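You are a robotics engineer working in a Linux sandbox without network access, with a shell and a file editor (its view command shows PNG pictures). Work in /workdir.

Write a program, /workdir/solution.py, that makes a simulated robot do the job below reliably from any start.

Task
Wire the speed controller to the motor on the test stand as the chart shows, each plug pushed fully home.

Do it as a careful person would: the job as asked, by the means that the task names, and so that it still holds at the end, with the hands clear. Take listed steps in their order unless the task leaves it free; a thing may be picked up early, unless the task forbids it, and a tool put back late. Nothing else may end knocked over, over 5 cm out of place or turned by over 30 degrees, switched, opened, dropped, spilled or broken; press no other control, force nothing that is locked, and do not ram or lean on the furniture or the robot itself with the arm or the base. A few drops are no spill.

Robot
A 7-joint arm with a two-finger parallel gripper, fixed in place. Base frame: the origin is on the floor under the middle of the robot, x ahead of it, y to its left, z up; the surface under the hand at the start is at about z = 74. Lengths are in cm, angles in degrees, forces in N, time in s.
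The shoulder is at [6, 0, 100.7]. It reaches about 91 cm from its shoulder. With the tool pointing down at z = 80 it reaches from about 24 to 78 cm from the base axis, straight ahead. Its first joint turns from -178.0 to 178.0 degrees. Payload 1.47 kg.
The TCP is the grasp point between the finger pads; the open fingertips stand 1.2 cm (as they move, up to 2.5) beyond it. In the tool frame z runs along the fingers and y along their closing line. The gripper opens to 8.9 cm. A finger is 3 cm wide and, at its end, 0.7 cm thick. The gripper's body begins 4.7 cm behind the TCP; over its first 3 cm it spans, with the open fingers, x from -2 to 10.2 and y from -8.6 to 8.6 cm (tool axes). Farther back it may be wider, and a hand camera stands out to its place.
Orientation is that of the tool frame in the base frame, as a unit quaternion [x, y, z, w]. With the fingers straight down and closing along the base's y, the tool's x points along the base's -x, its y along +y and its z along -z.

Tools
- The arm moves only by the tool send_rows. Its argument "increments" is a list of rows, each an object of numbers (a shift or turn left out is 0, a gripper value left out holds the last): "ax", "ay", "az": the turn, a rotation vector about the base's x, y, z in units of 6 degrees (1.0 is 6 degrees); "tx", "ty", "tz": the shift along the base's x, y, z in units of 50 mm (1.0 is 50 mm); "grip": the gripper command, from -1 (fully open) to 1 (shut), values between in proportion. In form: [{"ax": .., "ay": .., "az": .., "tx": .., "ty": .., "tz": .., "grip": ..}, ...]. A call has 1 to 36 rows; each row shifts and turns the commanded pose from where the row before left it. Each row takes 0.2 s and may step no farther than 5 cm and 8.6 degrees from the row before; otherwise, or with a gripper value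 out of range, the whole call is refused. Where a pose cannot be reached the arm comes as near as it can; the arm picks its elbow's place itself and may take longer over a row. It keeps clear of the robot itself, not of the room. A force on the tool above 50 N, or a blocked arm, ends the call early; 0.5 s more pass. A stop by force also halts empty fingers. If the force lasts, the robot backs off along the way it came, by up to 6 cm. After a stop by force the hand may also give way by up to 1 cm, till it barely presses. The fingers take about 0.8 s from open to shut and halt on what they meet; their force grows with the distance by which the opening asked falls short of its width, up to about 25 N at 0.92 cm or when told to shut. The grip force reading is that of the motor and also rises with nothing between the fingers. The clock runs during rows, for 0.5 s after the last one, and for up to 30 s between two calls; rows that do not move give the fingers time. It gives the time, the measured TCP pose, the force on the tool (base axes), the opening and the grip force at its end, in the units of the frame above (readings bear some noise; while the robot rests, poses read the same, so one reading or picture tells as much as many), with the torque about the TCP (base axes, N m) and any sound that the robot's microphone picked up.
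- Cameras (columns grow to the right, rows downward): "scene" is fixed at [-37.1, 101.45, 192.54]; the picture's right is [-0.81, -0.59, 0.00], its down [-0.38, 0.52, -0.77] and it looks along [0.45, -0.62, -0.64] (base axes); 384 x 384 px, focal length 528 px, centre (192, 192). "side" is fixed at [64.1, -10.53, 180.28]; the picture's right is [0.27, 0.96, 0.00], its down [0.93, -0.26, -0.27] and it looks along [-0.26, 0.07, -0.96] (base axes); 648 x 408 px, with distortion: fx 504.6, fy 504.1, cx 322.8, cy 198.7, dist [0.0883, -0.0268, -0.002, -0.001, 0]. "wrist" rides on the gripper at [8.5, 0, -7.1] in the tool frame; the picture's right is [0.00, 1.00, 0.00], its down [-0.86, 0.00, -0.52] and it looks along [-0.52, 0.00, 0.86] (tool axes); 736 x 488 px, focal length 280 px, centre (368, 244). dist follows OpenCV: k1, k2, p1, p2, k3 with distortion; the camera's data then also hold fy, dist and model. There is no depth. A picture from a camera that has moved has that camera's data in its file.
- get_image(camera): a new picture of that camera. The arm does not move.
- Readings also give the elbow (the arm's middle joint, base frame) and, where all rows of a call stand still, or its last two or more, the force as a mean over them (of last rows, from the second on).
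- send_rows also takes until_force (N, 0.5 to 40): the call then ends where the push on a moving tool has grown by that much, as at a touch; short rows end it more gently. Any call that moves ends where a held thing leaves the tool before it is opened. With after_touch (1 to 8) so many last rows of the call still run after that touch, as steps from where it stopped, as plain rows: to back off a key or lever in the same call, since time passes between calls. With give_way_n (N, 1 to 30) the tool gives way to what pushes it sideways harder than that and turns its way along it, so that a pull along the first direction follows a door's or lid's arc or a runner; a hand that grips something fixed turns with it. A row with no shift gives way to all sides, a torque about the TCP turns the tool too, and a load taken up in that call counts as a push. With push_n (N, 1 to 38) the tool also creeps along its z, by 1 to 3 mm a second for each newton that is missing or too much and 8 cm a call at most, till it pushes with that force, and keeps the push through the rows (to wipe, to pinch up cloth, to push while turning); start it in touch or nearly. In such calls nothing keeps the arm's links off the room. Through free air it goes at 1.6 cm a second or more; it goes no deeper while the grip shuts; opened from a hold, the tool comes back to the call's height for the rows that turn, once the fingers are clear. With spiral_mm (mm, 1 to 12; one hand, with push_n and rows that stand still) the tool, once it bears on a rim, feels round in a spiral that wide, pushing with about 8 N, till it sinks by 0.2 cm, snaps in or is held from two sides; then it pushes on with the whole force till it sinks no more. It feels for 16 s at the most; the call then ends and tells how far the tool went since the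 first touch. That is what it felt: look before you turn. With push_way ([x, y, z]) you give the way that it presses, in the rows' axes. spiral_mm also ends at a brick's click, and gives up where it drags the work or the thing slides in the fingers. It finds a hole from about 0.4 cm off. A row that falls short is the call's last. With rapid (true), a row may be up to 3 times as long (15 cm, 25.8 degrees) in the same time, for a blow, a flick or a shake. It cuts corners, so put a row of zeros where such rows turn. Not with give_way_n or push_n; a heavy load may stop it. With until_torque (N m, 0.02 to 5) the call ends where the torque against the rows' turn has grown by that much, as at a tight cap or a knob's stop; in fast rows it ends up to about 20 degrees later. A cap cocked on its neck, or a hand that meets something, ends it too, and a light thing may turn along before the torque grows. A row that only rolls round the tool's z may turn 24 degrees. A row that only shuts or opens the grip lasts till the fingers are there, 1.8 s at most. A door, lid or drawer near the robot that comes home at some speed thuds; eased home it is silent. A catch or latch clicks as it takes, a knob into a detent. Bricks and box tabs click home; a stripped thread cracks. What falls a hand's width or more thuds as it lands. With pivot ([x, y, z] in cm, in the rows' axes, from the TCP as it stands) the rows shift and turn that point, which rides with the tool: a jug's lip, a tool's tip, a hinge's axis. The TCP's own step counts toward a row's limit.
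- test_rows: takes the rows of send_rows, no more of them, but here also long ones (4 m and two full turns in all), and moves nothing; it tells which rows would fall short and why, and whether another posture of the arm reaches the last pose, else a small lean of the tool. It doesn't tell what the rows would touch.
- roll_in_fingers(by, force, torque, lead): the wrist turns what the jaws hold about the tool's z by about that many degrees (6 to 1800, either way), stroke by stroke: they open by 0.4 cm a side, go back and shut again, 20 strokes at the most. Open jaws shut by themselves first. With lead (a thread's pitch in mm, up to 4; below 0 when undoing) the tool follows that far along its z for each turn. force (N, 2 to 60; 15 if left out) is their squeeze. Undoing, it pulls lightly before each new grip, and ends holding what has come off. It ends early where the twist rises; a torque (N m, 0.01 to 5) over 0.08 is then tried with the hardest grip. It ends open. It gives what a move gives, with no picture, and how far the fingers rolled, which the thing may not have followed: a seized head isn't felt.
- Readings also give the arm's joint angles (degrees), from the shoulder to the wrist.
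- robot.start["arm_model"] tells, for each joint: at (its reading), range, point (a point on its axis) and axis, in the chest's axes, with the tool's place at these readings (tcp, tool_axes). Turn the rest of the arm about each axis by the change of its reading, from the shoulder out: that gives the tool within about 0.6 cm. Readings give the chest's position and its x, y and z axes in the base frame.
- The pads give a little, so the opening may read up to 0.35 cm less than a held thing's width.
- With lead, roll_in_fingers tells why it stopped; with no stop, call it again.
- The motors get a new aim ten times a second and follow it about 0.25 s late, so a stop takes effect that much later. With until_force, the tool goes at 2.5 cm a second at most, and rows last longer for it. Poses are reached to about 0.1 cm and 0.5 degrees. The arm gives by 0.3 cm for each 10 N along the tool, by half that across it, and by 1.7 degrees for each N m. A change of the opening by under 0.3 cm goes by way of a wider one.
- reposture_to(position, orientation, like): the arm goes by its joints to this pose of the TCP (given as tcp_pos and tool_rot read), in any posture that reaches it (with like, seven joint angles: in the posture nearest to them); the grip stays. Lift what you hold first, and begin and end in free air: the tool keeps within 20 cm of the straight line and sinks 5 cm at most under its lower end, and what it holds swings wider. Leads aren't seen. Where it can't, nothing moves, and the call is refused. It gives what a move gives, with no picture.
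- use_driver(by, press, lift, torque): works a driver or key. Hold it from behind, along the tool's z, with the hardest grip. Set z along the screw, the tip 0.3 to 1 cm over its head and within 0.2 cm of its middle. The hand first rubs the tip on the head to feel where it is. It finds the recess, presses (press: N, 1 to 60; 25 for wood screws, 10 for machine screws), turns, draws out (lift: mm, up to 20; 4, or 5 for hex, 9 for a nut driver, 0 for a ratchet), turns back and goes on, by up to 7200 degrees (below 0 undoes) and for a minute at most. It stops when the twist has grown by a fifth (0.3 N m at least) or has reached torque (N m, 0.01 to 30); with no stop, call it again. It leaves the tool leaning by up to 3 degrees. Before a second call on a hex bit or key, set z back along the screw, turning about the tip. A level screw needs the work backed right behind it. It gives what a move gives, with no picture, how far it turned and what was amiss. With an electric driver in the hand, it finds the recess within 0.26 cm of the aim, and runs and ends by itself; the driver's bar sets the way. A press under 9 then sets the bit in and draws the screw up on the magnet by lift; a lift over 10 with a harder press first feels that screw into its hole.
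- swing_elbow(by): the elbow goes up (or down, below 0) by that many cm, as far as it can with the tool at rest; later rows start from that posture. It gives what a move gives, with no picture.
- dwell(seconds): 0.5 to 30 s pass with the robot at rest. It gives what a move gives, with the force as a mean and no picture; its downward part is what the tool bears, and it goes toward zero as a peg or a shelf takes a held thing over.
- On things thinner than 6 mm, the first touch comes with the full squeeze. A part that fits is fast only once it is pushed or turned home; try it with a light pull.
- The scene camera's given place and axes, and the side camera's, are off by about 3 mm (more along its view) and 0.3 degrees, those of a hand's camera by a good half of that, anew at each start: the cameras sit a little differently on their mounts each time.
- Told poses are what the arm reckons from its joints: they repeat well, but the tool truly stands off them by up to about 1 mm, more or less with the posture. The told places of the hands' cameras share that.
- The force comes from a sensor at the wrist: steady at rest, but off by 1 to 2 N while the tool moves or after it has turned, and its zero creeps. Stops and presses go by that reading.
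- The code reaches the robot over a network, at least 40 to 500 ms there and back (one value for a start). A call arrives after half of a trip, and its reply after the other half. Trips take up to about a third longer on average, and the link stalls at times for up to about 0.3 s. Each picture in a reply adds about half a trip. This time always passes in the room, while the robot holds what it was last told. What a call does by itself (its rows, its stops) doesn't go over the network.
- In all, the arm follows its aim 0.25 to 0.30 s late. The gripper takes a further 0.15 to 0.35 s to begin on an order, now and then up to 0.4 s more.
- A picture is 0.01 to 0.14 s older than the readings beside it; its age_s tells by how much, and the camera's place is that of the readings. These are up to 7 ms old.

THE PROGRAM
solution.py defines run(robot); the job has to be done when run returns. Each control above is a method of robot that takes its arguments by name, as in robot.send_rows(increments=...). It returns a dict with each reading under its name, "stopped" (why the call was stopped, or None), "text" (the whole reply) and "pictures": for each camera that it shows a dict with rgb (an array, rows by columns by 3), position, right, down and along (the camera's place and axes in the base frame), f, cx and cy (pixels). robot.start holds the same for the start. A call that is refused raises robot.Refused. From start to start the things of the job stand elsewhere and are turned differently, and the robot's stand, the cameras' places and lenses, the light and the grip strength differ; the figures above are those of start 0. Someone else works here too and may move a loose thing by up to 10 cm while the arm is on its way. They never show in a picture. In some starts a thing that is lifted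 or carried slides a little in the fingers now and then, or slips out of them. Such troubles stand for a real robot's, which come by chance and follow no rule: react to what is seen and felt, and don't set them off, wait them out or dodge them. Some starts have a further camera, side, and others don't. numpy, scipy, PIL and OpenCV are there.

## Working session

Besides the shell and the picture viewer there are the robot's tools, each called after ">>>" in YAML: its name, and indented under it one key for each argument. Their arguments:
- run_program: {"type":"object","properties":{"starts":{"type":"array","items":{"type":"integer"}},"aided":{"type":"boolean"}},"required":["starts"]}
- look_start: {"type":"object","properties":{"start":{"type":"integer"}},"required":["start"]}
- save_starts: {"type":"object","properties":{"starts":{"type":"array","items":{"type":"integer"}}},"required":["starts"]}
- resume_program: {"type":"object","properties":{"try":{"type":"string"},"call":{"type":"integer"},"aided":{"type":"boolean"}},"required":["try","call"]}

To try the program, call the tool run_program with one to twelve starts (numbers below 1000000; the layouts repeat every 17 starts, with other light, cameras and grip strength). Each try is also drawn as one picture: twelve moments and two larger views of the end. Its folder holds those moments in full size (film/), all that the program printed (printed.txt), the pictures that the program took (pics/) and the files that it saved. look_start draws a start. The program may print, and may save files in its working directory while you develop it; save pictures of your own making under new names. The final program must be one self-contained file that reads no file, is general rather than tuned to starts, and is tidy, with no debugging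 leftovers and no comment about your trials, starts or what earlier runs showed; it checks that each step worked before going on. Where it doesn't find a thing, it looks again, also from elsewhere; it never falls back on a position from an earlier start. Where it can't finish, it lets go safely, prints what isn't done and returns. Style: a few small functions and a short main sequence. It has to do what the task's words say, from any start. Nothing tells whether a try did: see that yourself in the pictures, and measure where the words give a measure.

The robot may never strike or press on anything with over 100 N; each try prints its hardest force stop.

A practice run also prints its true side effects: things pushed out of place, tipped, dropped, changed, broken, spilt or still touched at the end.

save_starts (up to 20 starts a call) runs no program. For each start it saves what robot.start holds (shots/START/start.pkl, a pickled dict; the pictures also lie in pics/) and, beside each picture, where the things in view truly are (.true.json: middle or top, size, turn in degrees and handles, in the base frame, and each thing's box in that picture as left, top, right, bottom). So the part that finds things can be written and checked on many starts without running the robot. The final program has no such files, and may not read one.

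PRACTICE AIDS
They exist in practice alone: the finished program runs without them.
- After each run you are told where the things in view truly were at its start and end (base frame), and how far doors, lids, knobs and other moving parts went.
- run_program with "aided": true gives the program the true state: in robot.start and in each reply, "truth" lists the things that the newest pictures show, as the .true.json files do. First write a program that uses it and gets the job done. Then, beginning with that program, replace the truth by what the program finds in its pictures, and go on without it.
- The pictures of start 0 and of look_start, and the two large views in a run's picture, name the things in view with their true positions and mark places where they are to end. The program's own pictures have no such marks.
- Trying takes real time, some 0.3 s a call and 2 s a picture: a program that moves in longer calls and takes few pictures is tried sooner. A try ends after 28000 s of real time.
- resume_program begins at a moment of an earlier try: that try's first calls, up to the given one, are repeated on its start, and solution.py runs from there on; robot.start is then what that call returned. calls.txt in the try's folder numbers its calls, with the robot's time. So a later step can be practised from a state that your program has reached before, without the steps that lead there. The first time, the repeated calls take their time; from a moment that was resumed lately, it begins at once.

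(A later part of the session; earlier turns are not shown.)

```bash
cd /workdir && cat src/b_view.py; cat dev/wrap.py; cat dev/lg.sh dev/mv.sh dev/sb.sh dev/build.sh dev/ed.py
```

```text
# ---------------------------------------------------------------- pictures

class View:
    """A picture of the hand camera; mount corrects the camera's told place and axes."""

    def __init__(self, picture, tcp, tool_axes, opening, mount):
        self.picture = picture
        self.rgb = cv2.GaussianBlur(picture["rgb"].astype(np.float32), (0, 0), 0.6)
        self.hue, self.saturation, self.value = cv2.split(cv2.cvtColor(self.rgb, cv2.COLOR_RGB2HSV))
        self.centre = np.array([picture["cx"], picture["cy"]]) - 0.5
        self.remount(mount)
        self.clear = self.past_hand(tcp, tool_axes, opening / 2)
        self.masks = {}

    def remount(self, mount):
        told = np.column_stack([self.picture[name] for name in ("right", "down", "along")])
        self.at = self.picture["position"] + told @ mount[:3]
        self.axes = told @ turned(*mount[3:6])

    def pixels(self, points):
        local = (points - self.at) @ self.axes
        return self.centre + self.picture["f"] * local[..., :2] / np.maximum(local[..., 2:], 0.1)

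    def on_level(self, pixels, z):
        slopes = (pixels - self.centre) / self.picture["f"]
        rays = slopes @ self.axes[:, :2].T + self.axes[:, 2]
        return self.at + rays * ((z - self.at[2]) / np.minimum(rays[..., 2], -1e-3))[..., None]

    def sample(self, image, points):
        where = self.pixels(points).astype(np.float32)
        return cv2.remap(image.astype(np.float32), where, None, cv2.INTER_LINEAR)

    def beside(self, bodies):
        """0 where convex bodies, given by their corners, show, and 1 elsewhere."""
        image = np.ones(self.value.shape, np.float32)
        for corners in bodies:
            cv2.fillConvexPoly(image, cv2.convexHull(self.pixels(corners).round().astype(np.int32)), 0)
        return image

    def past_hand(self, tcp, tool_axes, gap):
        """1 where the room shows, 0 where the hand hides it."""
        end = FINGER_END - (2 * gap / FULL_OPENING) ** 2
        pad = lattice((-1.6, 1.65), (gap - 0.08, gap + 0.8), (-1.5, end + 0.1))
        rib = lattice((-1.0, 1.0), (gap, gap + 1.45), (-1.5, end - 0.4))
        link = np.r_[lattice((-1.5, 1.7), (gap, gap + 2.0), (-1.2, -4.5)),
                     lattice((-1.5, 1.2), (gap + 6.0,), (-3.0, -4.5))]
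        clear = self.beside(tcp + (part * [1, side, 1]) @ tool_axes.T
                            for part in (pad, rib, link) for side in (-1, 1))
        clear[int(0.88 * len(clear)):] = 0
        return clear

    def mask(self, colour):
        """How much of each pixel has a lead's colour."""
        if colour not in self.masks:
            self.masks[colour] = self.clear * (self.dark() if colour == "black" else self.tinted(colour))
        return self.masks[colour]

    def dark(self):
        around = ndimage.grey_closing(cv2.blur(self.value, (5, 5)), size=71)
        grey = ramp(self.saturation * self.value / (around + 1), 0.2, 0.13)
        plates = ramp(cv2.blur(self.saturation * (abs(self.hue - 70) > 50), (3, 3)), 0.24, 0.36)
        return ramp(self.value / (around + 1), 0.62, 0.32) * grey * (1 - plates)

    def tinted(self, colour):
        hue, spread = HUES[colour]
        strength = self.saturation * (abs(self.hue - hue) < spread) * (self.value > 25)
        near_core = cv2.dilate((strength > 0.6).astype(np.uint8), np.ones((5, 5)))
        return near_core * (ramp(strength, 0.15, 0.68) if colour == "blue" else ramp(strength, 0.4, 0.78))

    def bare(self, stand):
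        """True where a pixel looks like most of the table in front of the stand."""
        table_points = sheet(stand.at, stand.axes, (-20, -5), (-45, 45), 0.5)
        smooth = np.log(cv2.blur(self.rgb, (3, 3)) + 2)
        tint = smooth - smooth.mean(axis=2, keepdims=True)
        shown = self.sample(self.clear, table_points) > 0.9
        usual = np.median(self.sample(tint, table_points)[shown], axis=0)
        return (np.linalg.norm(tint - usual, axis=2) < 0.11) & (self.mask("black") < 0.4) & (self.clear > 0)


# ---------------------------------------------------------------- the stand and the chart

class Stand:
    """The two socket blocks. The frame sits on the table midway along the row of sockets,
    with x toward the motor and the controller behind them and y toward the controller."""

    def __init__(self, blocks, top):
        self.blocks, self.top = np.reshape(blocks, (2, 3)), top
        self.table = top - BLOCK_HEIGHT
        self.yaw = bearing(self.blocks[1] - self.blocks[0]) - 90
        self.at, self.axes = np.r_[self.blocks[:, :2].mean(axis=0), self.table], turned(self.yaw)
        self.sockets = {(unit, label): np.array([x, y, top]) + (k - 1.5) * SOCKET_PITCH * turned(yaw)[:, 1]
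                        for unit, (x, y, yaw) in zip(LABELS, self.blocks)
                        for k, label in enumerate(LABELS[unit])}

    def place(self, x, y, z=0.0):
        return self.at + self.axes @ [x, y, z]

    def local(self, points):
        return (points - self.at) @ self.axes

    def corners(self, box):
        return self.at + lattice(*box) @ self.axes.T


def spot_stand(view, table):
    """The stand's rough place, from its red and blue plates and the blocks on them."""
    points = sheet(table * UP, np.eye(3), (20, 85), (-65, 65), 0.2)
    hue, saturation, _ = cv2.split(cv2.cvtColor(view.sample(view.rgb * view.clear[..., None], points),
                                                cv2.COLOR_RGB2HSV))
    plates = []
    for plate_hue in (2, 210):
        mask = (abs(nearest_turn(hue - plate_hue)) < 13) & (saturation > 0.28) & (saturation < 0.68)
        mask = ndimage.binary_opening(mask, np.ones((4, 4)))
        mask &= largest_patch(ndimage.binary_dilation(mask, iterations=12))
        if mask.sum() < 800:
            return None
        plates.append(np.array(cv2.minAreaRect(points[mask][:, :2].astype(np.float32))[0]))
    yaw = bearing(plates[1] - plates[0]) - 90
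    blocks = [spot_block(view, np.r_[plate, table + BLOCK_HEIGHT], yaw) for plate in plates]
    if min(score for score, _ in blocks) < 0.5:
        return None
    motor, controller = (middle for _, middle in blocks)
    yaw = bearing(controller - motor) - 90
    return Stand([[*motor[:2], yaw], [*controller[:2], yaw]], table + BLOCK_HEIGHT)


def spot_block(view, near, yaw):
    """Match a block's light top with its four dark sockets; gives the score and the row's middle."""
    x, y, _ = sheet(0, np.eye(3), (-1.4, 2.4), (-7.6, 7.6), 0.1).transpose(2, 0, 1)
    holes = np.hypot(x, y % SOCKET_PITCH - SOCKET_PITCH / 2) < 0.35
    pattern = ((x < 1.55) & (abs(y) < 6.95) & ~holes).astype(np.float32)
    found = []
    for angle in yaw + np.arange(-12, 13, 1.5):
        points = sheet(near, turned(angle), (-12, 6), (-13, 13), 0.1)
        edges = [cv2.GaussianBlur(image, (0, 0), 1.5) - cv2.GaussianBlur(image, (0, 0), 6)
                 for image in (view.sample(view.rgb.min(axis=2), points), pattern)]
        _, score, _, (column, row) = cv2.minMaxLoc(cv2.matchTemplate(*edges, cv2.TM_CCOEFF_NORMED))
        found.append((score, points[row + 14, column + 76]))
    return max(found, key=lambda entry: entry[0])


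def hole_middle(view, near, axes):
    """The middle of the empty socket close to a place, or None if it is not in plain view."""
    for _ in range(3):
        points = sheet(near, axes, (-1.1, 1.1), (-0.8, 0.8), 0.025)
        light = view.sample(view.rgb.min(axis=2), points)
        high, low = np.percentile(light, [60, 1])
        if view.sample(view.clear, points).min() < 1 or low > 0.75 * high - 1:
            return None
        weight = ramp((high - light) / (high - low), 0.3, 0.7)
        near = np.tensordot(weight, points, 2) / weight.sum()
    return near if weight.sum() - weight[2:-2, 2:-2].sum() < 0.5 else None


def calibrate(views, stand):
    """Fit the blocks and the camera's mount together to the sockets seen from several sides."""
    sightings = []
    for view, (name, place) in product(views, stand.sockets.items()):
        middle = hole_middle(view, place, stand.axes)
        if middle is not None:
            sightings.append((view, name, view.pixels(middle)))
    if any(sum(name[0] == unit for _, name, _ in sightings) < 6 for unit in LABELS):
        raise Setback("too few sockets are in view")

    def misfit(values):
        sockets = Stand(values[6:12], values[12]).sockets
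        for view, arm_error in zip(views, values[13:].reshape(-1, 3)):
            view.remount(values)
            view.at += arm_error
        errors = [view.pixels(sockets[name]) - pixel for view, name, pixel in sightings]
        return np.r_[np.ravel(errors), 3 * values[:6], 8 * values[13:]]

    start = np.r_[np.zeros(6), stand.blocks.ravel(), stand.top, np.zeros(3 * len(views))]
    fit = least_squares(misfit, start, loss="soft_l1", f_scale=0.5)
    if np.median(abs(fit.fun)) > 0.6:
        raise Setback("the sockets do not fit the stand")
    return Stand(fit.x[6:12], fit.x[12]), fit.x[:6]


def chart_line(view, colour, stand):
    """The picture points where a coloured line of the chart ends, the motor's end first."""
    mask = view.mask(colour) > 0.4
    labels, count = ndimage.label(ndimage.binary_dilation(mask, iterations=5))
    lines = []
    for label in range(1, count + 1):
        pixels = np.argwhere(mask & (labels == label))[:, ::-1]
        x, y, _ = stand.local(view.on_level(pixels, stand.table)).T
        if len(pixels) > 100 and x.min() > 13:
            thickness, length = np.sqrt(np.linalg.eigvalsh(np.cov(pixels.T)))
            if length > 8 * thickness:
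                lines.append(pixels[np.argsort(y)])
    if not lines:
        raise Setback(f"the chart's {colour} line is not in view")
    tenths = np.array_split(max(lines, key=len), 10)
    return np.array([tenths[0].mean(axis=0), tenths[-1].mean(axis=0)])


def triangulate(views, pixels, near):
    fit = least_squares(lambda point: np.ravel([view.pixels(point) for view in views]) - np.ravel(pixels), near)
    if abs(fit.fun).max() > 4:
        raise Setback("the pictures of the chart disagree")
    return fit.x


class Chart:
    """Which sockets each lead joins, and where the chart's board stands."""

    def __init__(self, views, stand):
        lines = np.array([[chart_line(view, colour, stand) for view in views] for colour in HUES])
        ends = np.array([[triangulate(views, line[:, end], stand.place(25, 0, 10)) for end in (0, 1)]
                         for line in lines])
        downward = np.argsort(-ends[..., 2], axis=0)
        steps = np.diff(np.take_along_axis(ends, downward[..., None], axis=0), axis=0).reshape(-1, 3)
        if np.ptp(steps, axis=0).max() > 1.5 or steps[:, 2].max() > -1.5:
            raise Setback("the chart's lines do not end in even rows")
        self.wiring = {"black": {unit: "sensor" for unit in LABELS}}
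        for colour, row in zip(HUES, np.argsort(downward, axis=0)):
            self.wiring[colour] = {unit: "ABC"[k] for unit, k in zip(LABELS, row)}
        self.at = ends.mean(axis=(0, 1))
        yaw = bearing((ends[:, 1] - ends[:, 0]).sum(axis=0)) - 90
        back, _, up = ((ends.reshape(-1, 3) - self.at) @ turned(yaw)).T
        self.axes = turned(yaw, np.degrees(np.arctan(back @ up / (up @ up))))


# ---------------------------------------------------------------- plugs

def plug_pattern(section, yaw, step):
    """Weights that sum to 1 over a plug's body and lead when nothing lies round them."""
    x, y, _ = sheet(0, turned(-yaw), (-3, 3), (-3, 3), step).transpose(2, 0, 1)
    half = section[0] / 2
    body = (abs(x) < BODY / 2) & (abs(y) < half)
    lead = (x < -BODY / 2 - 0.3) & (x > -BODY / 2 - 1.5) & (abs(y) < 0.2)
    flanks = (abs(x) < BODY / 2) & (abs(abs(y) - half - 0.7) < 0.2)
    ends = (abs(abs(x) - BODY / 2 - 0.8) < 0.3) & (abs(abs(y) - half) < 0.15)
    parts = ((1.1, body & (abs(y) > 0.25)), (-0.4, body), (0.3, lead), (-0.5, lead[::-1, ::-1]),
             (-0.6, flanks), (-0.6, ends))
    return sum(weight * part / part.sum() for weight, part in parts).astype(np.float32)


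def spot_plugs(view, colour, stand):
    """Likely loose plugs of a colour; match is high for a clear one amid bare table."""
    step, yaws = 0.125, np.arange(0, 360, 15)
    points = sheet(stand.place(0, 0, 0.55), stand.axes, (-21.5, 16), (-58, 58), step)
    off_stand = view.beside(stand.corners(box) for box in (ROW, FIXED_WIRES, MACHINES))
    mask = view.sample(view.mask(colour) * off_stand, points)
    section = Plug(colour, stand.at, 0).section
    scores = np.array([cv2.filter2D(mask, -1, plug_pattern(section, yaw, step)) for yaw in yaws])
    best = scores.max(axis=0)
    amid_table = ramp(cv2.blur(view.sample(view.bare(stand), points), (49, 49)), -0.5, 0.5)
    peaks = np.argwhere((best > 0.3) & (best == ndimage.maximum_filter(best, 15)))
    plugs = []
    for i, j in sorted(map(tuple, peaks), key=lambda peak: -best[peak] * amid_table[peak])[:5]:
        guess = Plug(colour, points[i, j], stand.yaw + yaws[scores[:, i, j].argmax()])
        plug = fit_either_way([view], guess, (1, 1, 0, 20, 0, 0))
        if all(apart(plug.at, other.at) > 0.8 for other in plugs):
            plugs.append(replace(plug, match=plug.match * amid_table[i, j]))
    return sorted(plugs, key=lambda plug: -plug.match)


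def cover(outline, pixels, blur=1.3):
    """How far each pixel lies within the convex hull of some picture points."""
    hull = outline[cv2.convexHull(outline.astype(np.float32), returnPoints=False)[:, 0]]
    normals = (np.roll(hull, -1, axis=0) - hull) @ [[0, -1], [1, 0]]
    normals /= np.linalg.norm(normals, axis=1, keepdims=True) + 1e-9
    outside = (normals @ pixels.T - (normals * hull).sum(axis=1, keepdims=True)).max(axis=0)
    return 0.5 - 0.5 * np.tanh(outside / blur)


def silhouette(plug, view, pixels, seen):
    """The plug as its colour's mask would show it; the metal pin may count in or not."""
    def ring(x, radius):
        return [[x, radius * np.cos(a), radius * np.sin(a)] for a in np.arange(8) * np.pi / 4]

    axes, (y, z) = plug.axes, np.array(plug.section) / 2
    body = np.r_[lattice((-BODY / 2, BODY / 2), (0.1 - y, y - 0.1), (-z, z)),
                 lattice((-BODY / 2, BODY / 2), (-y, y), (0.1 - z, z - 0.1))]
    sleeve = np.array(ring(-BODY / 2 + 0.2, 0.42) + ring(-BODY / 2 - 1.5, 0.22))
    pin = lattice((BODY / 2, BODY / 2 + PIN), (0.3 - y, y - 0.3), (-0.23, 0.23))
    body, sleeve, pin = (cover(view.pixels(plug.at + part @ axes.T), pixels) for part in (body, sleeve, pin))
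    pin_in_front = ramp((view.at - plug.ahead(BODY / 2)) @ axes[:, 0], -1, 1)
    plastic = np.maximum(body, sleeve) * (1 - pin * pin_in_front)
    metal = np.minimum(pin, 1 - plastic)
    return plastic + metal * np.clip(metal @ (seen - plastic) / (metal @ metal + 1), 0, plug.colour == "black")


def fit_plug(views, guess, slack):
    """Fit a plug's outline to pictures. slack gives the expected error of the guess along the
    plug, across it and off its top, and in yaw, pitch and roll; 0 keeps that part fixed."""
    slack, frame = np.array(slack, float), turned(guess.yaw, guess.pitch)
    windows = []
    for view in views:
        radius = 2.3 * view.picture["f"] / ((guess.at - view.at) @ view.axes[:, 2])
        offsets = lattice(*[np.linspace(-1, 1, 61)] * 2, [0])[:, :2]
        pixels = view.pixels(guess.at) + radius * offsets[np.hypot(*offsets.T) < 1]
        seen, clear = (ndimage.map_coordinates(image, pixels.T[::-1], order=1)
                       for image in (view.mask(guess.colour), view.clear))
        windows.append((view, pixels[clear > 0.99], seen[clear > 0.99]))

    def varied(values):
        change = np.zeros(6)
        change[slack > 0] = values * slack[slack > 0]
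        return Plug(guess.colour, guess.at + frame @ change[:3], *(change[3:] + (guess.yaw, guess.pitch, guess.roll)))

    def misfit(values):
        plug = varied(values)
        return np.concatenate([silhouette(plug, view, pixels, seen) - seen for view, pixels, seen in windows] + [values])

    plug = varied(least_squares(misfit, np.zeros(np.count_nonzero(slack)), ftol=1e-4, max_nfev=30).x)
    overlaps = []
    for view, pixels, seen in windows:
        drawn = silhouette(plug, view, pixels, seen)
        overlaps.append(np.minimum(drawn, seen).sum() / max(np.maximum(drawn, seen).sum(), 250))
    return replace(plug, match=min(overlaps))


def fit_either_way(views, guess, slack):
    rolls = (0, 90) if guess.colour == "black" else (0,)
    fits = [fit_plug(views, replace(guess, yaw=guess.yaw + turn, roll=roll), slack)
            for turn, roll in product((0, 180), rolls)]
    return max(fits, key=lambda plug: plug.match)


def slide_of(plug, view):
    """How far a held plug's body reaches past where it is expected to end, or None if that is unclear."""
    step, half, axes = 0.025, 0.3 if plug.colour == "black" else 0.6, turned(plug.yaw, plug.pitch)
    points = sheet(plug.ahead(BODY / 2) + plug.height / 2 * axes[:, 2], axes, (-2.5, 2.0), (-half, half), step)
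    image = -np.log(view.value + 8) if plug.colour == "black" else view.mask(plug.colour)
    profile = view.sample(image, points).max(axis=1)
    drops = np.correlate(profile, np.r_[np.full(40, 1 / 40), np.full(20, -1 / 20)])
    return drops.argmax() * step - 1.5 if drops.max() > 0.25 else None




# ======== development wrapper
import pickle as _pk, traceback as _tb
np.set_printoptions(precision=2, suppress=True, linewidth=250, legacy="1.25")
_S = dict(n=0, pic=0, t=0, last=None, sb=[])
import re as _re
def note(*a):
    s = " ".join(str(x) for x in a).replace("array", "").replace("\n", " ")
    s = _re.sub(r"(\d\.\d\d)\d+", r"\1", s)
    if s.startswith("SETBACK"): _S["sb"].append(f"c{_S['n']} " + s[8:70])
    with open("log.txt", "a") as f: f.write(f"[c{_S['n']} p{_S['pic']-1} t{_S['t']:.0f}] {s}\n")
_rng = np.random.default_rng()
def pick(options):
    o = options[_rng.integers(len(options))]; note("pick", o); return o
def peek(camera="scene"): _S["spy"].get_image(camera=camera); note("peek")
_init = Setback.__init__
def _noted(s, *a): Exception.__init__(s, *a); note("raised", str(a[0])[:110])
Setback.__init__ = _noted
class _Spy:
    def __init__(s, r): s._r = r; s.start = r.start; s.Refused = r.Refused; _S["last"] = r.start; _S["spy"] = s
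    def __getattr__(s, name):
        def f(**k):
            try: out = getattr(s._r, name)(**k)
            except s._r.Refused as e:
                open("moves.txt", "a").write(f"c{_S['n']} {name} REFUSED {e}\n"); raise
            _S["n"] += 1
            if name == "get_image":
                P = dict(out["pictures"][k["camera"]]); l = _S["last"]
                P.update(tcp=np.array(l["tcp_pos"]), R=Rotation.from_quat(l["tool_rot"]).as_matrix(), width=l["width"], truth=out.get("truth"), q=l["joint angles"], call=_S["n"])
                P["png"] = cv2.imencode(".png", P.pop("rgb"))[1]
                _pk.dump(P, open(f"p{_S['pic']:03d}.pkl", "wb")); _S["pic"] += 1
                near = [(t["centre"], t["yaw"], t["tilt"]) for t in out.get("truth") or [] if "plug" in t["name"] and apart(t["centre"][:2], l["tcp_pos"][:2]) < 7]
                open("moves.txt", "a").write(f"c{_S['n']} pic {_S['pic']-1} {near}\n")
            elif name == "test_rows":
                open("moves.txt", "a").write(f"c{_S['n']} test {out['text'][:200]!r}\n")
            else:
                _S["last"] = out; _S["t"] = out["time"]
                heard = _re.findall("heard.*", out["text"])
                kk = {a: b for a, b in k.items() if a not in ("increments", "position", "orientation", "like")}
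                open("moves.txt", "a").write(f"c{_S['n']} {name} {len(k.get('increments', []))} {kk} t{out['time']} {out['tcp_pos']} F{out['ft_force']} w{out['width']} q{[round(x) for x in out['joint angles']]} {heard or ''} {out['stopped'] or ''}\n")
                if heard and "snap" not in heard[0]: note("HEARD", heard)
            return out
        return f
_run = run
def run(robot):
    try: _run(_Spy(robot))
    except Exception: note(_tb.format_exc()); print(_tb.format_exc()[-600:])
    print("pics", _S["pic"], "setbacks", len(_S["sb"]))
#!/bin/bash
# usage: lg.sh run [from_call to_call]
awk -v a=${2:-0} -v b=${3:-99999} '{n=substr($1,3)+0; if(n>=a&&n<=b)print}' /workdir/runs/$1/log.txt | grep -v "SETBACK\|] peek\|room 1.0" | sed -E "s/ t[0-9]+\]//; s/^\[//; s/Plug\(colour=//g; s/roll=0(.0)?, //g; s/stopped in row [0-9]+: //; s/the commanded pose.*//; s/[()']//g; s/at=\[[^]]*\]//; s/ +/ /g; s/\[ /[/g; s/,//g; s/(yaw|pitch|match|at)=//g" | cut -c1-${W:-130} | awk '{k=$1; if(k==p){$1="";$2="";printf ";%s",substr($0,2)}else{printf "\n%s",$0}; p=k}'; echo
#!/bin/bash
awk -v a=$2 -v b=$3 '{n=substr($1,2)+0; if(n>=a&&n<=b)print}' /workdir/runs/$1/moves.txt | grep -v " dwell \|every row" | sed -E "s/send_rows//; s/\{\} //; s/[,']//g; s/ t[0-9.]+//; s/ +/ /g; ${Q:-s/ q\[[^]]*\]//}" | cut -c1-${W:-150}
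#!/bin/bash
for r in $(ls -dv /workdir/runs/$1*); do echo -n "${r##*start}: "; grep -h "raised\|HEARD\|pushed.*False\|no way$\|Error" $r/log.txt | grep -v "found no way there" | sed -E "s/ t[0-9]*\]( raised)?//; s/the //g; s/stopped in row [0-9]+: //; s/force on tool changed.*/FORCE/; s/force on tool passed.*/F50/; s/plug was found that can be taken/takeable/; s/plug is not in fingers/missed/; s/HEARD|heard:|[]()',[]//g; s/ +/ /g" | cut -c1-60 | tr '\n' ';'; echo; done
#!/bin/bash
cd /workdir; cat src/*.py > solution.py; [ "$1" = final ] || cat dev/wrap.py >> solution.py; python3 -c "import solution" && wc -l solution.py
def sub(f,a,b):
    s=open(f).read(); assert s.count(a)==1,(f,a,s.count(a)); open(f,'w').write(s.replace(a,b))
A,B,C,D,W='src/a_head.py','src/b_view.py','src/c_arm.py','src/d_plan.py','dev/wrap.py'
```

```bash
cd /workdir && Q='s/x/x/' W=200 dev/mv.sh 008_start0 243 262; echo; Q='s/x/x/' W=200 dev/mv.sh 008_start2 312 322; echo;  Q='s/x/x/' W=200 dev/mv.sh 008_start9 183 192;  echo;  Q='s/x/x/' W=200 dev/mv.sh 008_start13 349 358
```

```text
c244 pic 42 [([31.4 -12.7 82.6] 42.0 55)]
c246 13 [43.98 -12.31 82.62] F[0.9 0.8 0.6] w1.07 q[62 -10 -98 164 -42 -18 -176] 
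c248 1 [43.9 -12.48 82.59] F[0.3 0.3 0.0] w1.07 q[66 -8 -104 163 -48 -18 -171] 
c249 24 {until_force: 3} [43.94 -12.37 81.15] F[0.2 0.6 -0.6] w1.11 q[95 -8 -132 164 -42 -23 -175] stopped in row 16: the force on the tool changed by as much as was asked; the commanded pose now lies
c250 10 {push_n: 15 spiral_mm: 5 push_way: [0 0 -1]} [43.91 -12.37 80.29] F[0.0 0.8 0.5] w1.11 q[133 -10 -171 164 -42 -32 -176] [heard: snap] stopped in row 10: it sank and bears again or is held from
c251 2 [43.91 -12.37 80.31] F[0.0 0.5 0.9] w1.89 q[133 -10 -171 164 -42 -32 -176] 
c252 9 [37.67 -12.37 87.12] F[-0.1 -0.2 -0.5] w1.92 q[145 -5 -169 126 -176 -42 -27] 
c253 2 [37.68 -12.36 87.13] F[0.0 -0.3 -0.5] w2.92 q[145 -5 -169 126 -176 -42 -27] 
c254 4 [37.45 -12.29 89.35] F[-0.1 -0.5 -0.3] w2.92 q[144 -3 -168 125 -176 -45 -27] 
c255 8 [37.33 -12.27 89.58] F[-0.3 -0.5 -0.3] w2.92 q[144 -2 -168 126 -176 -46 -27] 
c256 27 [37.33 -12.26 89.56] F[0.2 -0.2 -0.3] w2.92 q[144 -2 -168 126 -176 -46 -27] 
c257 reposture_to 0 [31.56 -14.42 102.57] F[-0.7 -0.2 -0.7] w2.92 q[-43 -52 3 153 17 65 -46] [heard: pop thud] 
c258 2 [31.56 -14.42 102.57] F[-0.6 -0.3 -0.7] w8.88 q[-43 -52 3 153 17 65 -46] [heard: thud thud] 
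c260 pic 43 []
c261 5 [38.56 -33.56 102.6] F[-0.5 -0.2 -0.6] w8.88 q[-43 -12 -9 124 16 56 -59] 

c312 13 [43.92 -15.58 82.61] F[-0.2 -0.2 -1.0] w1.09 q[69 -13 -114 158 -61 -15 -165] 
c314 1 [43.81 -15.66 82.58] F[0.2 -0.1 -0.8] w1.09 q[71 -12 -116 159 -59 -17 -167] 
c315 24 {until_force: 3} [43.88 -15.63 81.09] F[0.6 -0.1 -1.1] w1.09 q[90 -12 -134 160 -49 -21 -175] stopped in row 17: the force on the tool changed by as much as was asked; the commanded pose now li
c316 10 {push_n: 15 spiral_mm: 5 push_way: [0 0 -1]} [43.85 -15.59 80.2] F[0.1 -0.3 -0.2] w1.09 q[126 -13 -170 161 -48 -32 -176] [heard: snap] stopped in row 10: it sank and bears again or is held fro
c317 2 [43.85 -15.6 80.2] F[0.1 -0.2 -0.1] w1.89 q[126 -13 -170 161 -48 -32 -176] 
c318 9 [37.38 -15.54 87.32] F[0.1 -0.2 -0.2] w1.89 q[143 -7 -172 123 -176 -43 -31] 
c319 2 [37.39 -15.52 87.31] F[-0.2 -0.1 -0.3] w2.87 q[143 -7 -172 123 -176 -43 -31] 
c320 4 [37.17 -15.4 92.5] F[-0.2 0.0 -0.2] w2.87 q[140 -3 -169 120 -176 -52 -31] 
c321 8 [37.12 -15.42 96.74] F[-0.1 -0.2 -0.1] w2.87 q[138 0 -168 116 -175 -58 -30] 
c322 26 [36.87 -15.57 96.9] F[0.1 0.1 -0.2] w2.92 q[137 0 -167 116 -175 -58 -27] 

c184 1 [43.79 11.88 82.75] F[-0.5 0.4 -0.2] w1.12 q[-53 -44 95 155 108 18 127] 
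c185 24 {until_force: 3} [43.81 11.84 81.19] F[0.9 -0.6 -0.2] w1.12 q[-57 -47 99 154 115 20 124] stopped in row 18: the force on the tool changed by as much as was asked; the commanded pose now lies o
c186 10 {push_n: 15 spiral_mm: 5 push_way: [0 0 -1]} [43.68 11.89 80.39] F[-1.3 -0.1 1.0] w1.12 q[-57 -52 101 154 123 21 120] [heard: snap] stopped in row 10: it sank and bears again or is held from t
c187 2 [43.68 11.89 80.39] F[0.2 -0.4 0.0] w1.87 q[-57 -52 101 154 123 21 120] 
c188 9 [37.65 11.87 87.16] F[0.0 0.0 -0.1] w1.87 q[-152 -4 175 128 175 -41 27] 
c189 2 [37.65 11.85 87.14] F[0.2 -0.4 0.1] w2.88 q[-152 -4 175 128 175 -41 27] 
c190 4 [37.57 11.84 93.15] F[0.2 -0.1 0.1] w2.88 q[-149 1 172 123 175 -50 26] 
c191 8 [37.56 11.76 102.53] F[0.5 0.2 -0.1] w2.88 q[-57 14 89 106 165 -74 -6] 
c192 20 [31.54 18.57 102.49] F[0.6 0.4 0.1] w2.88 q[-47 39 126 128 129 -81 -84] 

c350 1 [48.89 -10.77 82.54] F[0.9 -0.6 -0.5] w1.09 q[107 -9 -134 158 -31 -18 -176] 
c351 24 {until_force: 3} [48.86 -10.75 81.03] F[-0.3 0.3 -0.2] w1.09 q[130 -11 -156 158 -31 -22 -176] stopped in row 17: the force on the tool changed by as much as was asked; the commanded pose now l
c352 10 {push_n: 15 spiral_mm: 5 push_way: [0 0 -1]} [48.8 -10.84 80.18] F[-1.1 0.6 0.4] w1.12 q[138 -14 -168 157 -36 -28 -176] [heard: snap] stopped in row 10: it sank and bears again or is held from
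c353 2 [48.8 -10.84 80.18] F[-0.7 0.0 0.1] w1.9 q[138 -14 -168 157 -36 -28 -176] 
c354 9 [42.26 -11.05 87.39] F[-0.7 0.2 0.0] w1.9 q[156 -13 -176 116 -175 -45 -26] 
c355 2 [42.26 -11.04 87.39] F[-0.6 0.1 0.0] w2.92 q[156 -13 -176 116 -175 -46 -26] 
c356 4 [42.1 -11.06 88.86] F[-0.5 0.1 0.0] w2.92 q[156 -10 -176 117 -175 -47 -26] 
c357 8 [42.01 -10.99 90.89] F[-0.6 0.4 0.1] w2.92 q[155 -8 -175 116 -176 -49 -25] 
c358 27 [41.91 -11.04 90.89] F[-0.7 0.6 0.1] w2.92 q[155 -8 -175 116 -176 -49 -25] 
```

```bash
cd /workdir && dev/lg.sh 008_start0 125 262
```

```text
c131 p22 shut 1.11 0.44
c136 p23 in hand 1.41 -0.12 1.07
c139 p24 in hand 1.30 0.05 1.07
c140 p24 heading -179.92 20.54
c144 p24 rim [-0.01 0. -0.29]
c145 p24 pushed motor A [0.54 0.02 -1.07] False
c149 p25 regrip [-16. -14. 0.55] -149.92
c155 p26 shut 1.11 0.18
c157 p27 in hand 1.28 -0.02 1.11
c160 p28 in hand 1.26 0.02 1.11
c161 p28 heading -179.92 20.49
c165 p28 rim [-0. -0.04 -0.3 ]
c166 p28 pushed motor A [-1.06 0.18 -0.93] False
c170 p29 regrip [-16. -14. 0.55] -149.92
c176 p30 shut 1.07 0.15
c178 p31 in hand 1.34 -0.02 1.07
c181 p32 in hand 1.32 0.05 1.07
c182 p32 heading -179.92 20.47
c186 p32 rim [-0.01 -0.05 -0.35]
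c187 p32 pushed motor A [-0.39 0. -0.63] False
c191 p33 regrip [-16. -14. 0.55] -149.92
c197 p34 shut 1.07 0.15
c199 p35 in hand 1.40 -0.07 1.07
c202 p36 in hand 1.32 0.05 1.07
c203 p36 heading -179.92 20.48
c207 p36 rim [0.01 -0.07 -0.39]
c208 p36 pushed motor A [-0.42 0.02 -0.66] False
c211 p37 raised the blue plug did not snap in
c215 p37 ===== blue 2
c221 p38 guesses [[-13.8  -22.89] 230 0.88 [-15.27 -10.92] 112 0.86 [-6.64 -14.38] 395 0.54]
c228 p40 examined blue  112.66 1.43 0.86 [-15.23 -10.87 0.6 ]
c229 p40 reach 112.66 55
c236 p40 shut 1.11 0.49
c241 p41 in hand 1.43 -0.07 1.07
c244 p42 in hand 1.36 0.05 1.07
c245 p42 heading 180.07 20.68
c249 p42 rim [-0.06 0.02 -0.25]
c250 p42 pushed motor A [0.09 0.02 -1.01] True
c252 p42 raised the arm fell short
c254 p42 raised the arm fell short; ===== blue 1
c255 p42 raised the arm fell short
c256 p42 raised the arm fell short
c257 p42 HEARD [heard: pop thud]
c258 p42 HEARD [heard: thud thud]
c260 p43 guesses []
```

```bash
cd /workdir && Q='s/x/x/' W=330 dev/mv.sh 008_start0 136 148; echo; Q='s/x/x/' W=330 dev/mv.sh 008_start0 183 188; echo; dev/lg.sh 008_start2 340 380;  Q='s/x/x/' W=330 dev/mv.sh 008_start2 348 357; dev/lg.sh 008_start3 290 330;  Q='s/x/x/' W=330 dev/mv.sh 008_start3 297 306
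```

```text
c136 pic 23 [([29.6 -24.9 74.5] -91.0 90) ([29.5 -29.0 74.5] -91.0 90)]
c137 11 {until_force: 8} [32.02 -15.47 85.83] F[0.2 -0.7 -0.5] w1.07 q[-38 -10 15 146 -11 60 148] 
c139 pic 24 [([31.3 -15.7 82.5] -75.0 55)]
c141 13 [43.9 -12.32 82.51] F[-0.2 -1.1 -0.6] w1.07 q[-1 -4 -11 152 112 7 57] 
c143 1 [43.81 -12.4 82.49] F[-0.2 -0.9 -0.7] w1.07 q[-1 -4 -12 152 112 7 57] 
c144 24 {until_force: 3} [43.83 -12.37 81.0] F[0.1 -0.1 0.0] w1.07 q[-2 -1 -12 151 120 9 48] stopped in row 18: the force on the tool changed by as much as was asked; the commanded pose now lies on the rows line as far along as the tool got
c145 10 {push_n: 15 spiral_mm: 5 push_way: [0 0 -1]} [44.24 -12.26 80.15] F[-9.7 0.0 8.3] w1.07 q[-2 2 -12 149 133 10 36] 
c146 pic 25 [([46.3 -12.3 78.0] -92.0 9) ([46.1 -9.1 77.8] 180.0 2)]
c147 5 [44.28 -12.28 82.38] F[0.0 -0.4 -0.5] w1.07 q[-2 -3 -11 151 116 8 53] 
c148 9 [35.91 -12.39 91.67] F[0.1 0.2 0.1] w1.07 q[-37 -22 15 146 4 61 155] 

c183 11 [43.83 -12.39 82.51] F[-0.5 -1.9 -1.0] w1.07 q[-1 -4 -11 152 112 7 57] 
c185 1 [43.93 -12.39 82.48] F[-0.5 -1.0 -1.1] w1.07 q[-2 -4 -11 152 114 7 55] 
c186 24 {until_force: 3} [43.85 -12.41 80.97] F[-0.5 -0.2 0.5] w1.07 q[-3 0 -11 151 122 9 46] stopped in row 18: the force on the tool changed by as much as was asked; the commanded pose now lies on the rows line as far along as the tool got
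c187 10 {push_n: 15 spiral_mm: 5 push_way: [0 0 -1]} [43.29 -12.55 80.59] F[0.3 0.1 0.9] w1.07 q[-4 -1 -13 153 121 14 43] stopped in row 10: it sank and bears again or is held from two sides; the commanded pose is now the measured one
c188 pic 33 [([45.4 -12.4 78.3] -87.0 26) ([46.1 -9.1 77.8] 180.0 1)]


c341 p54 shut 1.12 0.51
c346 p55 in hand 1.15 0.0 1.12
c349 p56 in hand 1.15 -0.14 1.09
c350 p56 heading -179.96 22.46
c354 p56 rim [0.04 -0.02 -0.19]
c355 p56 pushed motor C [-0.42 -0.14 -0.95] False
c359 p57 regrip [-14. -22. 0.55] -179.96
c365 p58 raised the orange plug is not in the fingers
c367 p58 ===== orange 2
c372 p59 guesses [[-3.19 -35.64] 225 0.83 [8.33 -17.71] 141 0.56]
c379 p61 examined orange  224.42 -0.30 0.83 [-3.29 -35.62 0.56]; room 0.99
c380 p61 reach -127.57 55
c349 pic 56 [([31.9 -19.0 74.5] -61.0 90) ([31.5 -23.0 82.0] -75.0 75)]
c351 14 [43.65 -18.94 82.1] F[0.0 0.2 -0.5] w1.04 q[-46 0 18 151 112 20 44] 
c353 1 [43.47 -18.89 82.03] F[-0.1 0.2 -0.3] w1.04 q[-46 -1 18 151 114 20 44] 
c354 24 {until_force: 3} [43.58 -18.91 80.69] F[0.0 0.1 0.1] w1.04 q[-46 2 18 150 118 20 38] stopped in row 16: the force on the tool changed by as much as was asked; the commanded pose now lies on the rows line as far along as the tool got
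c355 10 {push_n: 15 spiral_mm: 5 push_way: [0 0 -1]} [43.1 -19.0 79.92] F[-0.6 0.4 0.3] w0.0 q[-46 4 16 150 120 21 35] stopped in row 10: the held thing left the tool; the commanded pose is now the measured one
c356 pic 57 [([46.2 -15.6 77.8] 180.0 3) ([46.3 -19.2 78.2] -80.0 13)]
c357 5 [43.37 -18.9 82.0] F[-0.1 0.0 -0.2] w0.0 q[-46 -1 17 151 113 20 44] 

c290 p46 in hand 1.32 -0.7 1.12
c293 p46 shut 1.12 0.16
c295 p47 in hand 1.30 -0.12 1.12
c298 p48 in hand 1.19 0.05 1.09
c299 p48 heading -180.00 19.45
c303 p48 rim [-0.04 0. -0.42]
c304 p48 pushed controller C [-0.13 -0.02 -0.81] False
c308 p49 regrip [-16. -20. 0.55] -135.00
c314 p50 shut 1.09 0.14
c316 p51 in hand 1.32 -0.97 1.09
c319 p51 shut 1.09 0.16
c321 p52 in hand 1.32 -0.57 1.09
c324 p52 shut 1.09 0.10
c326 p53 in hand 1.40 -0.19 1.09
c329 p54 in hand 1.20 0.0 1.09
c330 p54 heading -180.00 19.63
c298 pic 48 [([31.4 -17.1 82.8] -75.0 41)]
c300 14 [43.84 -9.6 82.34] F[-0.6 -0.5 -1.1] w1.09 q[59 -15 -81 170 -2 -20 155] 
c302 1 [43.78 -9.71 82.31] F[0.1 0.4 -1.3] w1.09 q[61 -15 -81 170 3 -21 152] 
c303 24 {until_force: 3} [43.77 -9.66 80.7] F[-0.6 0.4 1.1] w1.09 q[79 -17 -99 170 5 -25 149] stopped in row 18: the force on the tool changed by as much as was asked; the commanded pose now lies on the rows line as far along as the tool got
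c304 10 {push_n: 15 spiral_mm: 5 push_way: [0 0 -1]} [43.44 -9.84 80.17] F[3.4 0.6 6.3] w1.12 q[80 -25 -105 170 4 -30 139] 
c305 pic 49 [([45.6 -9.7 78.1] -85.0 18) ([46.1 -13.0 77.8] -179.0 2)]
c306 5 [43.52 -9.57 81.98] F[-0.3 -0.7 -0.1] w1.12 q[61 -16 -81 170 8 -20 148] 
```

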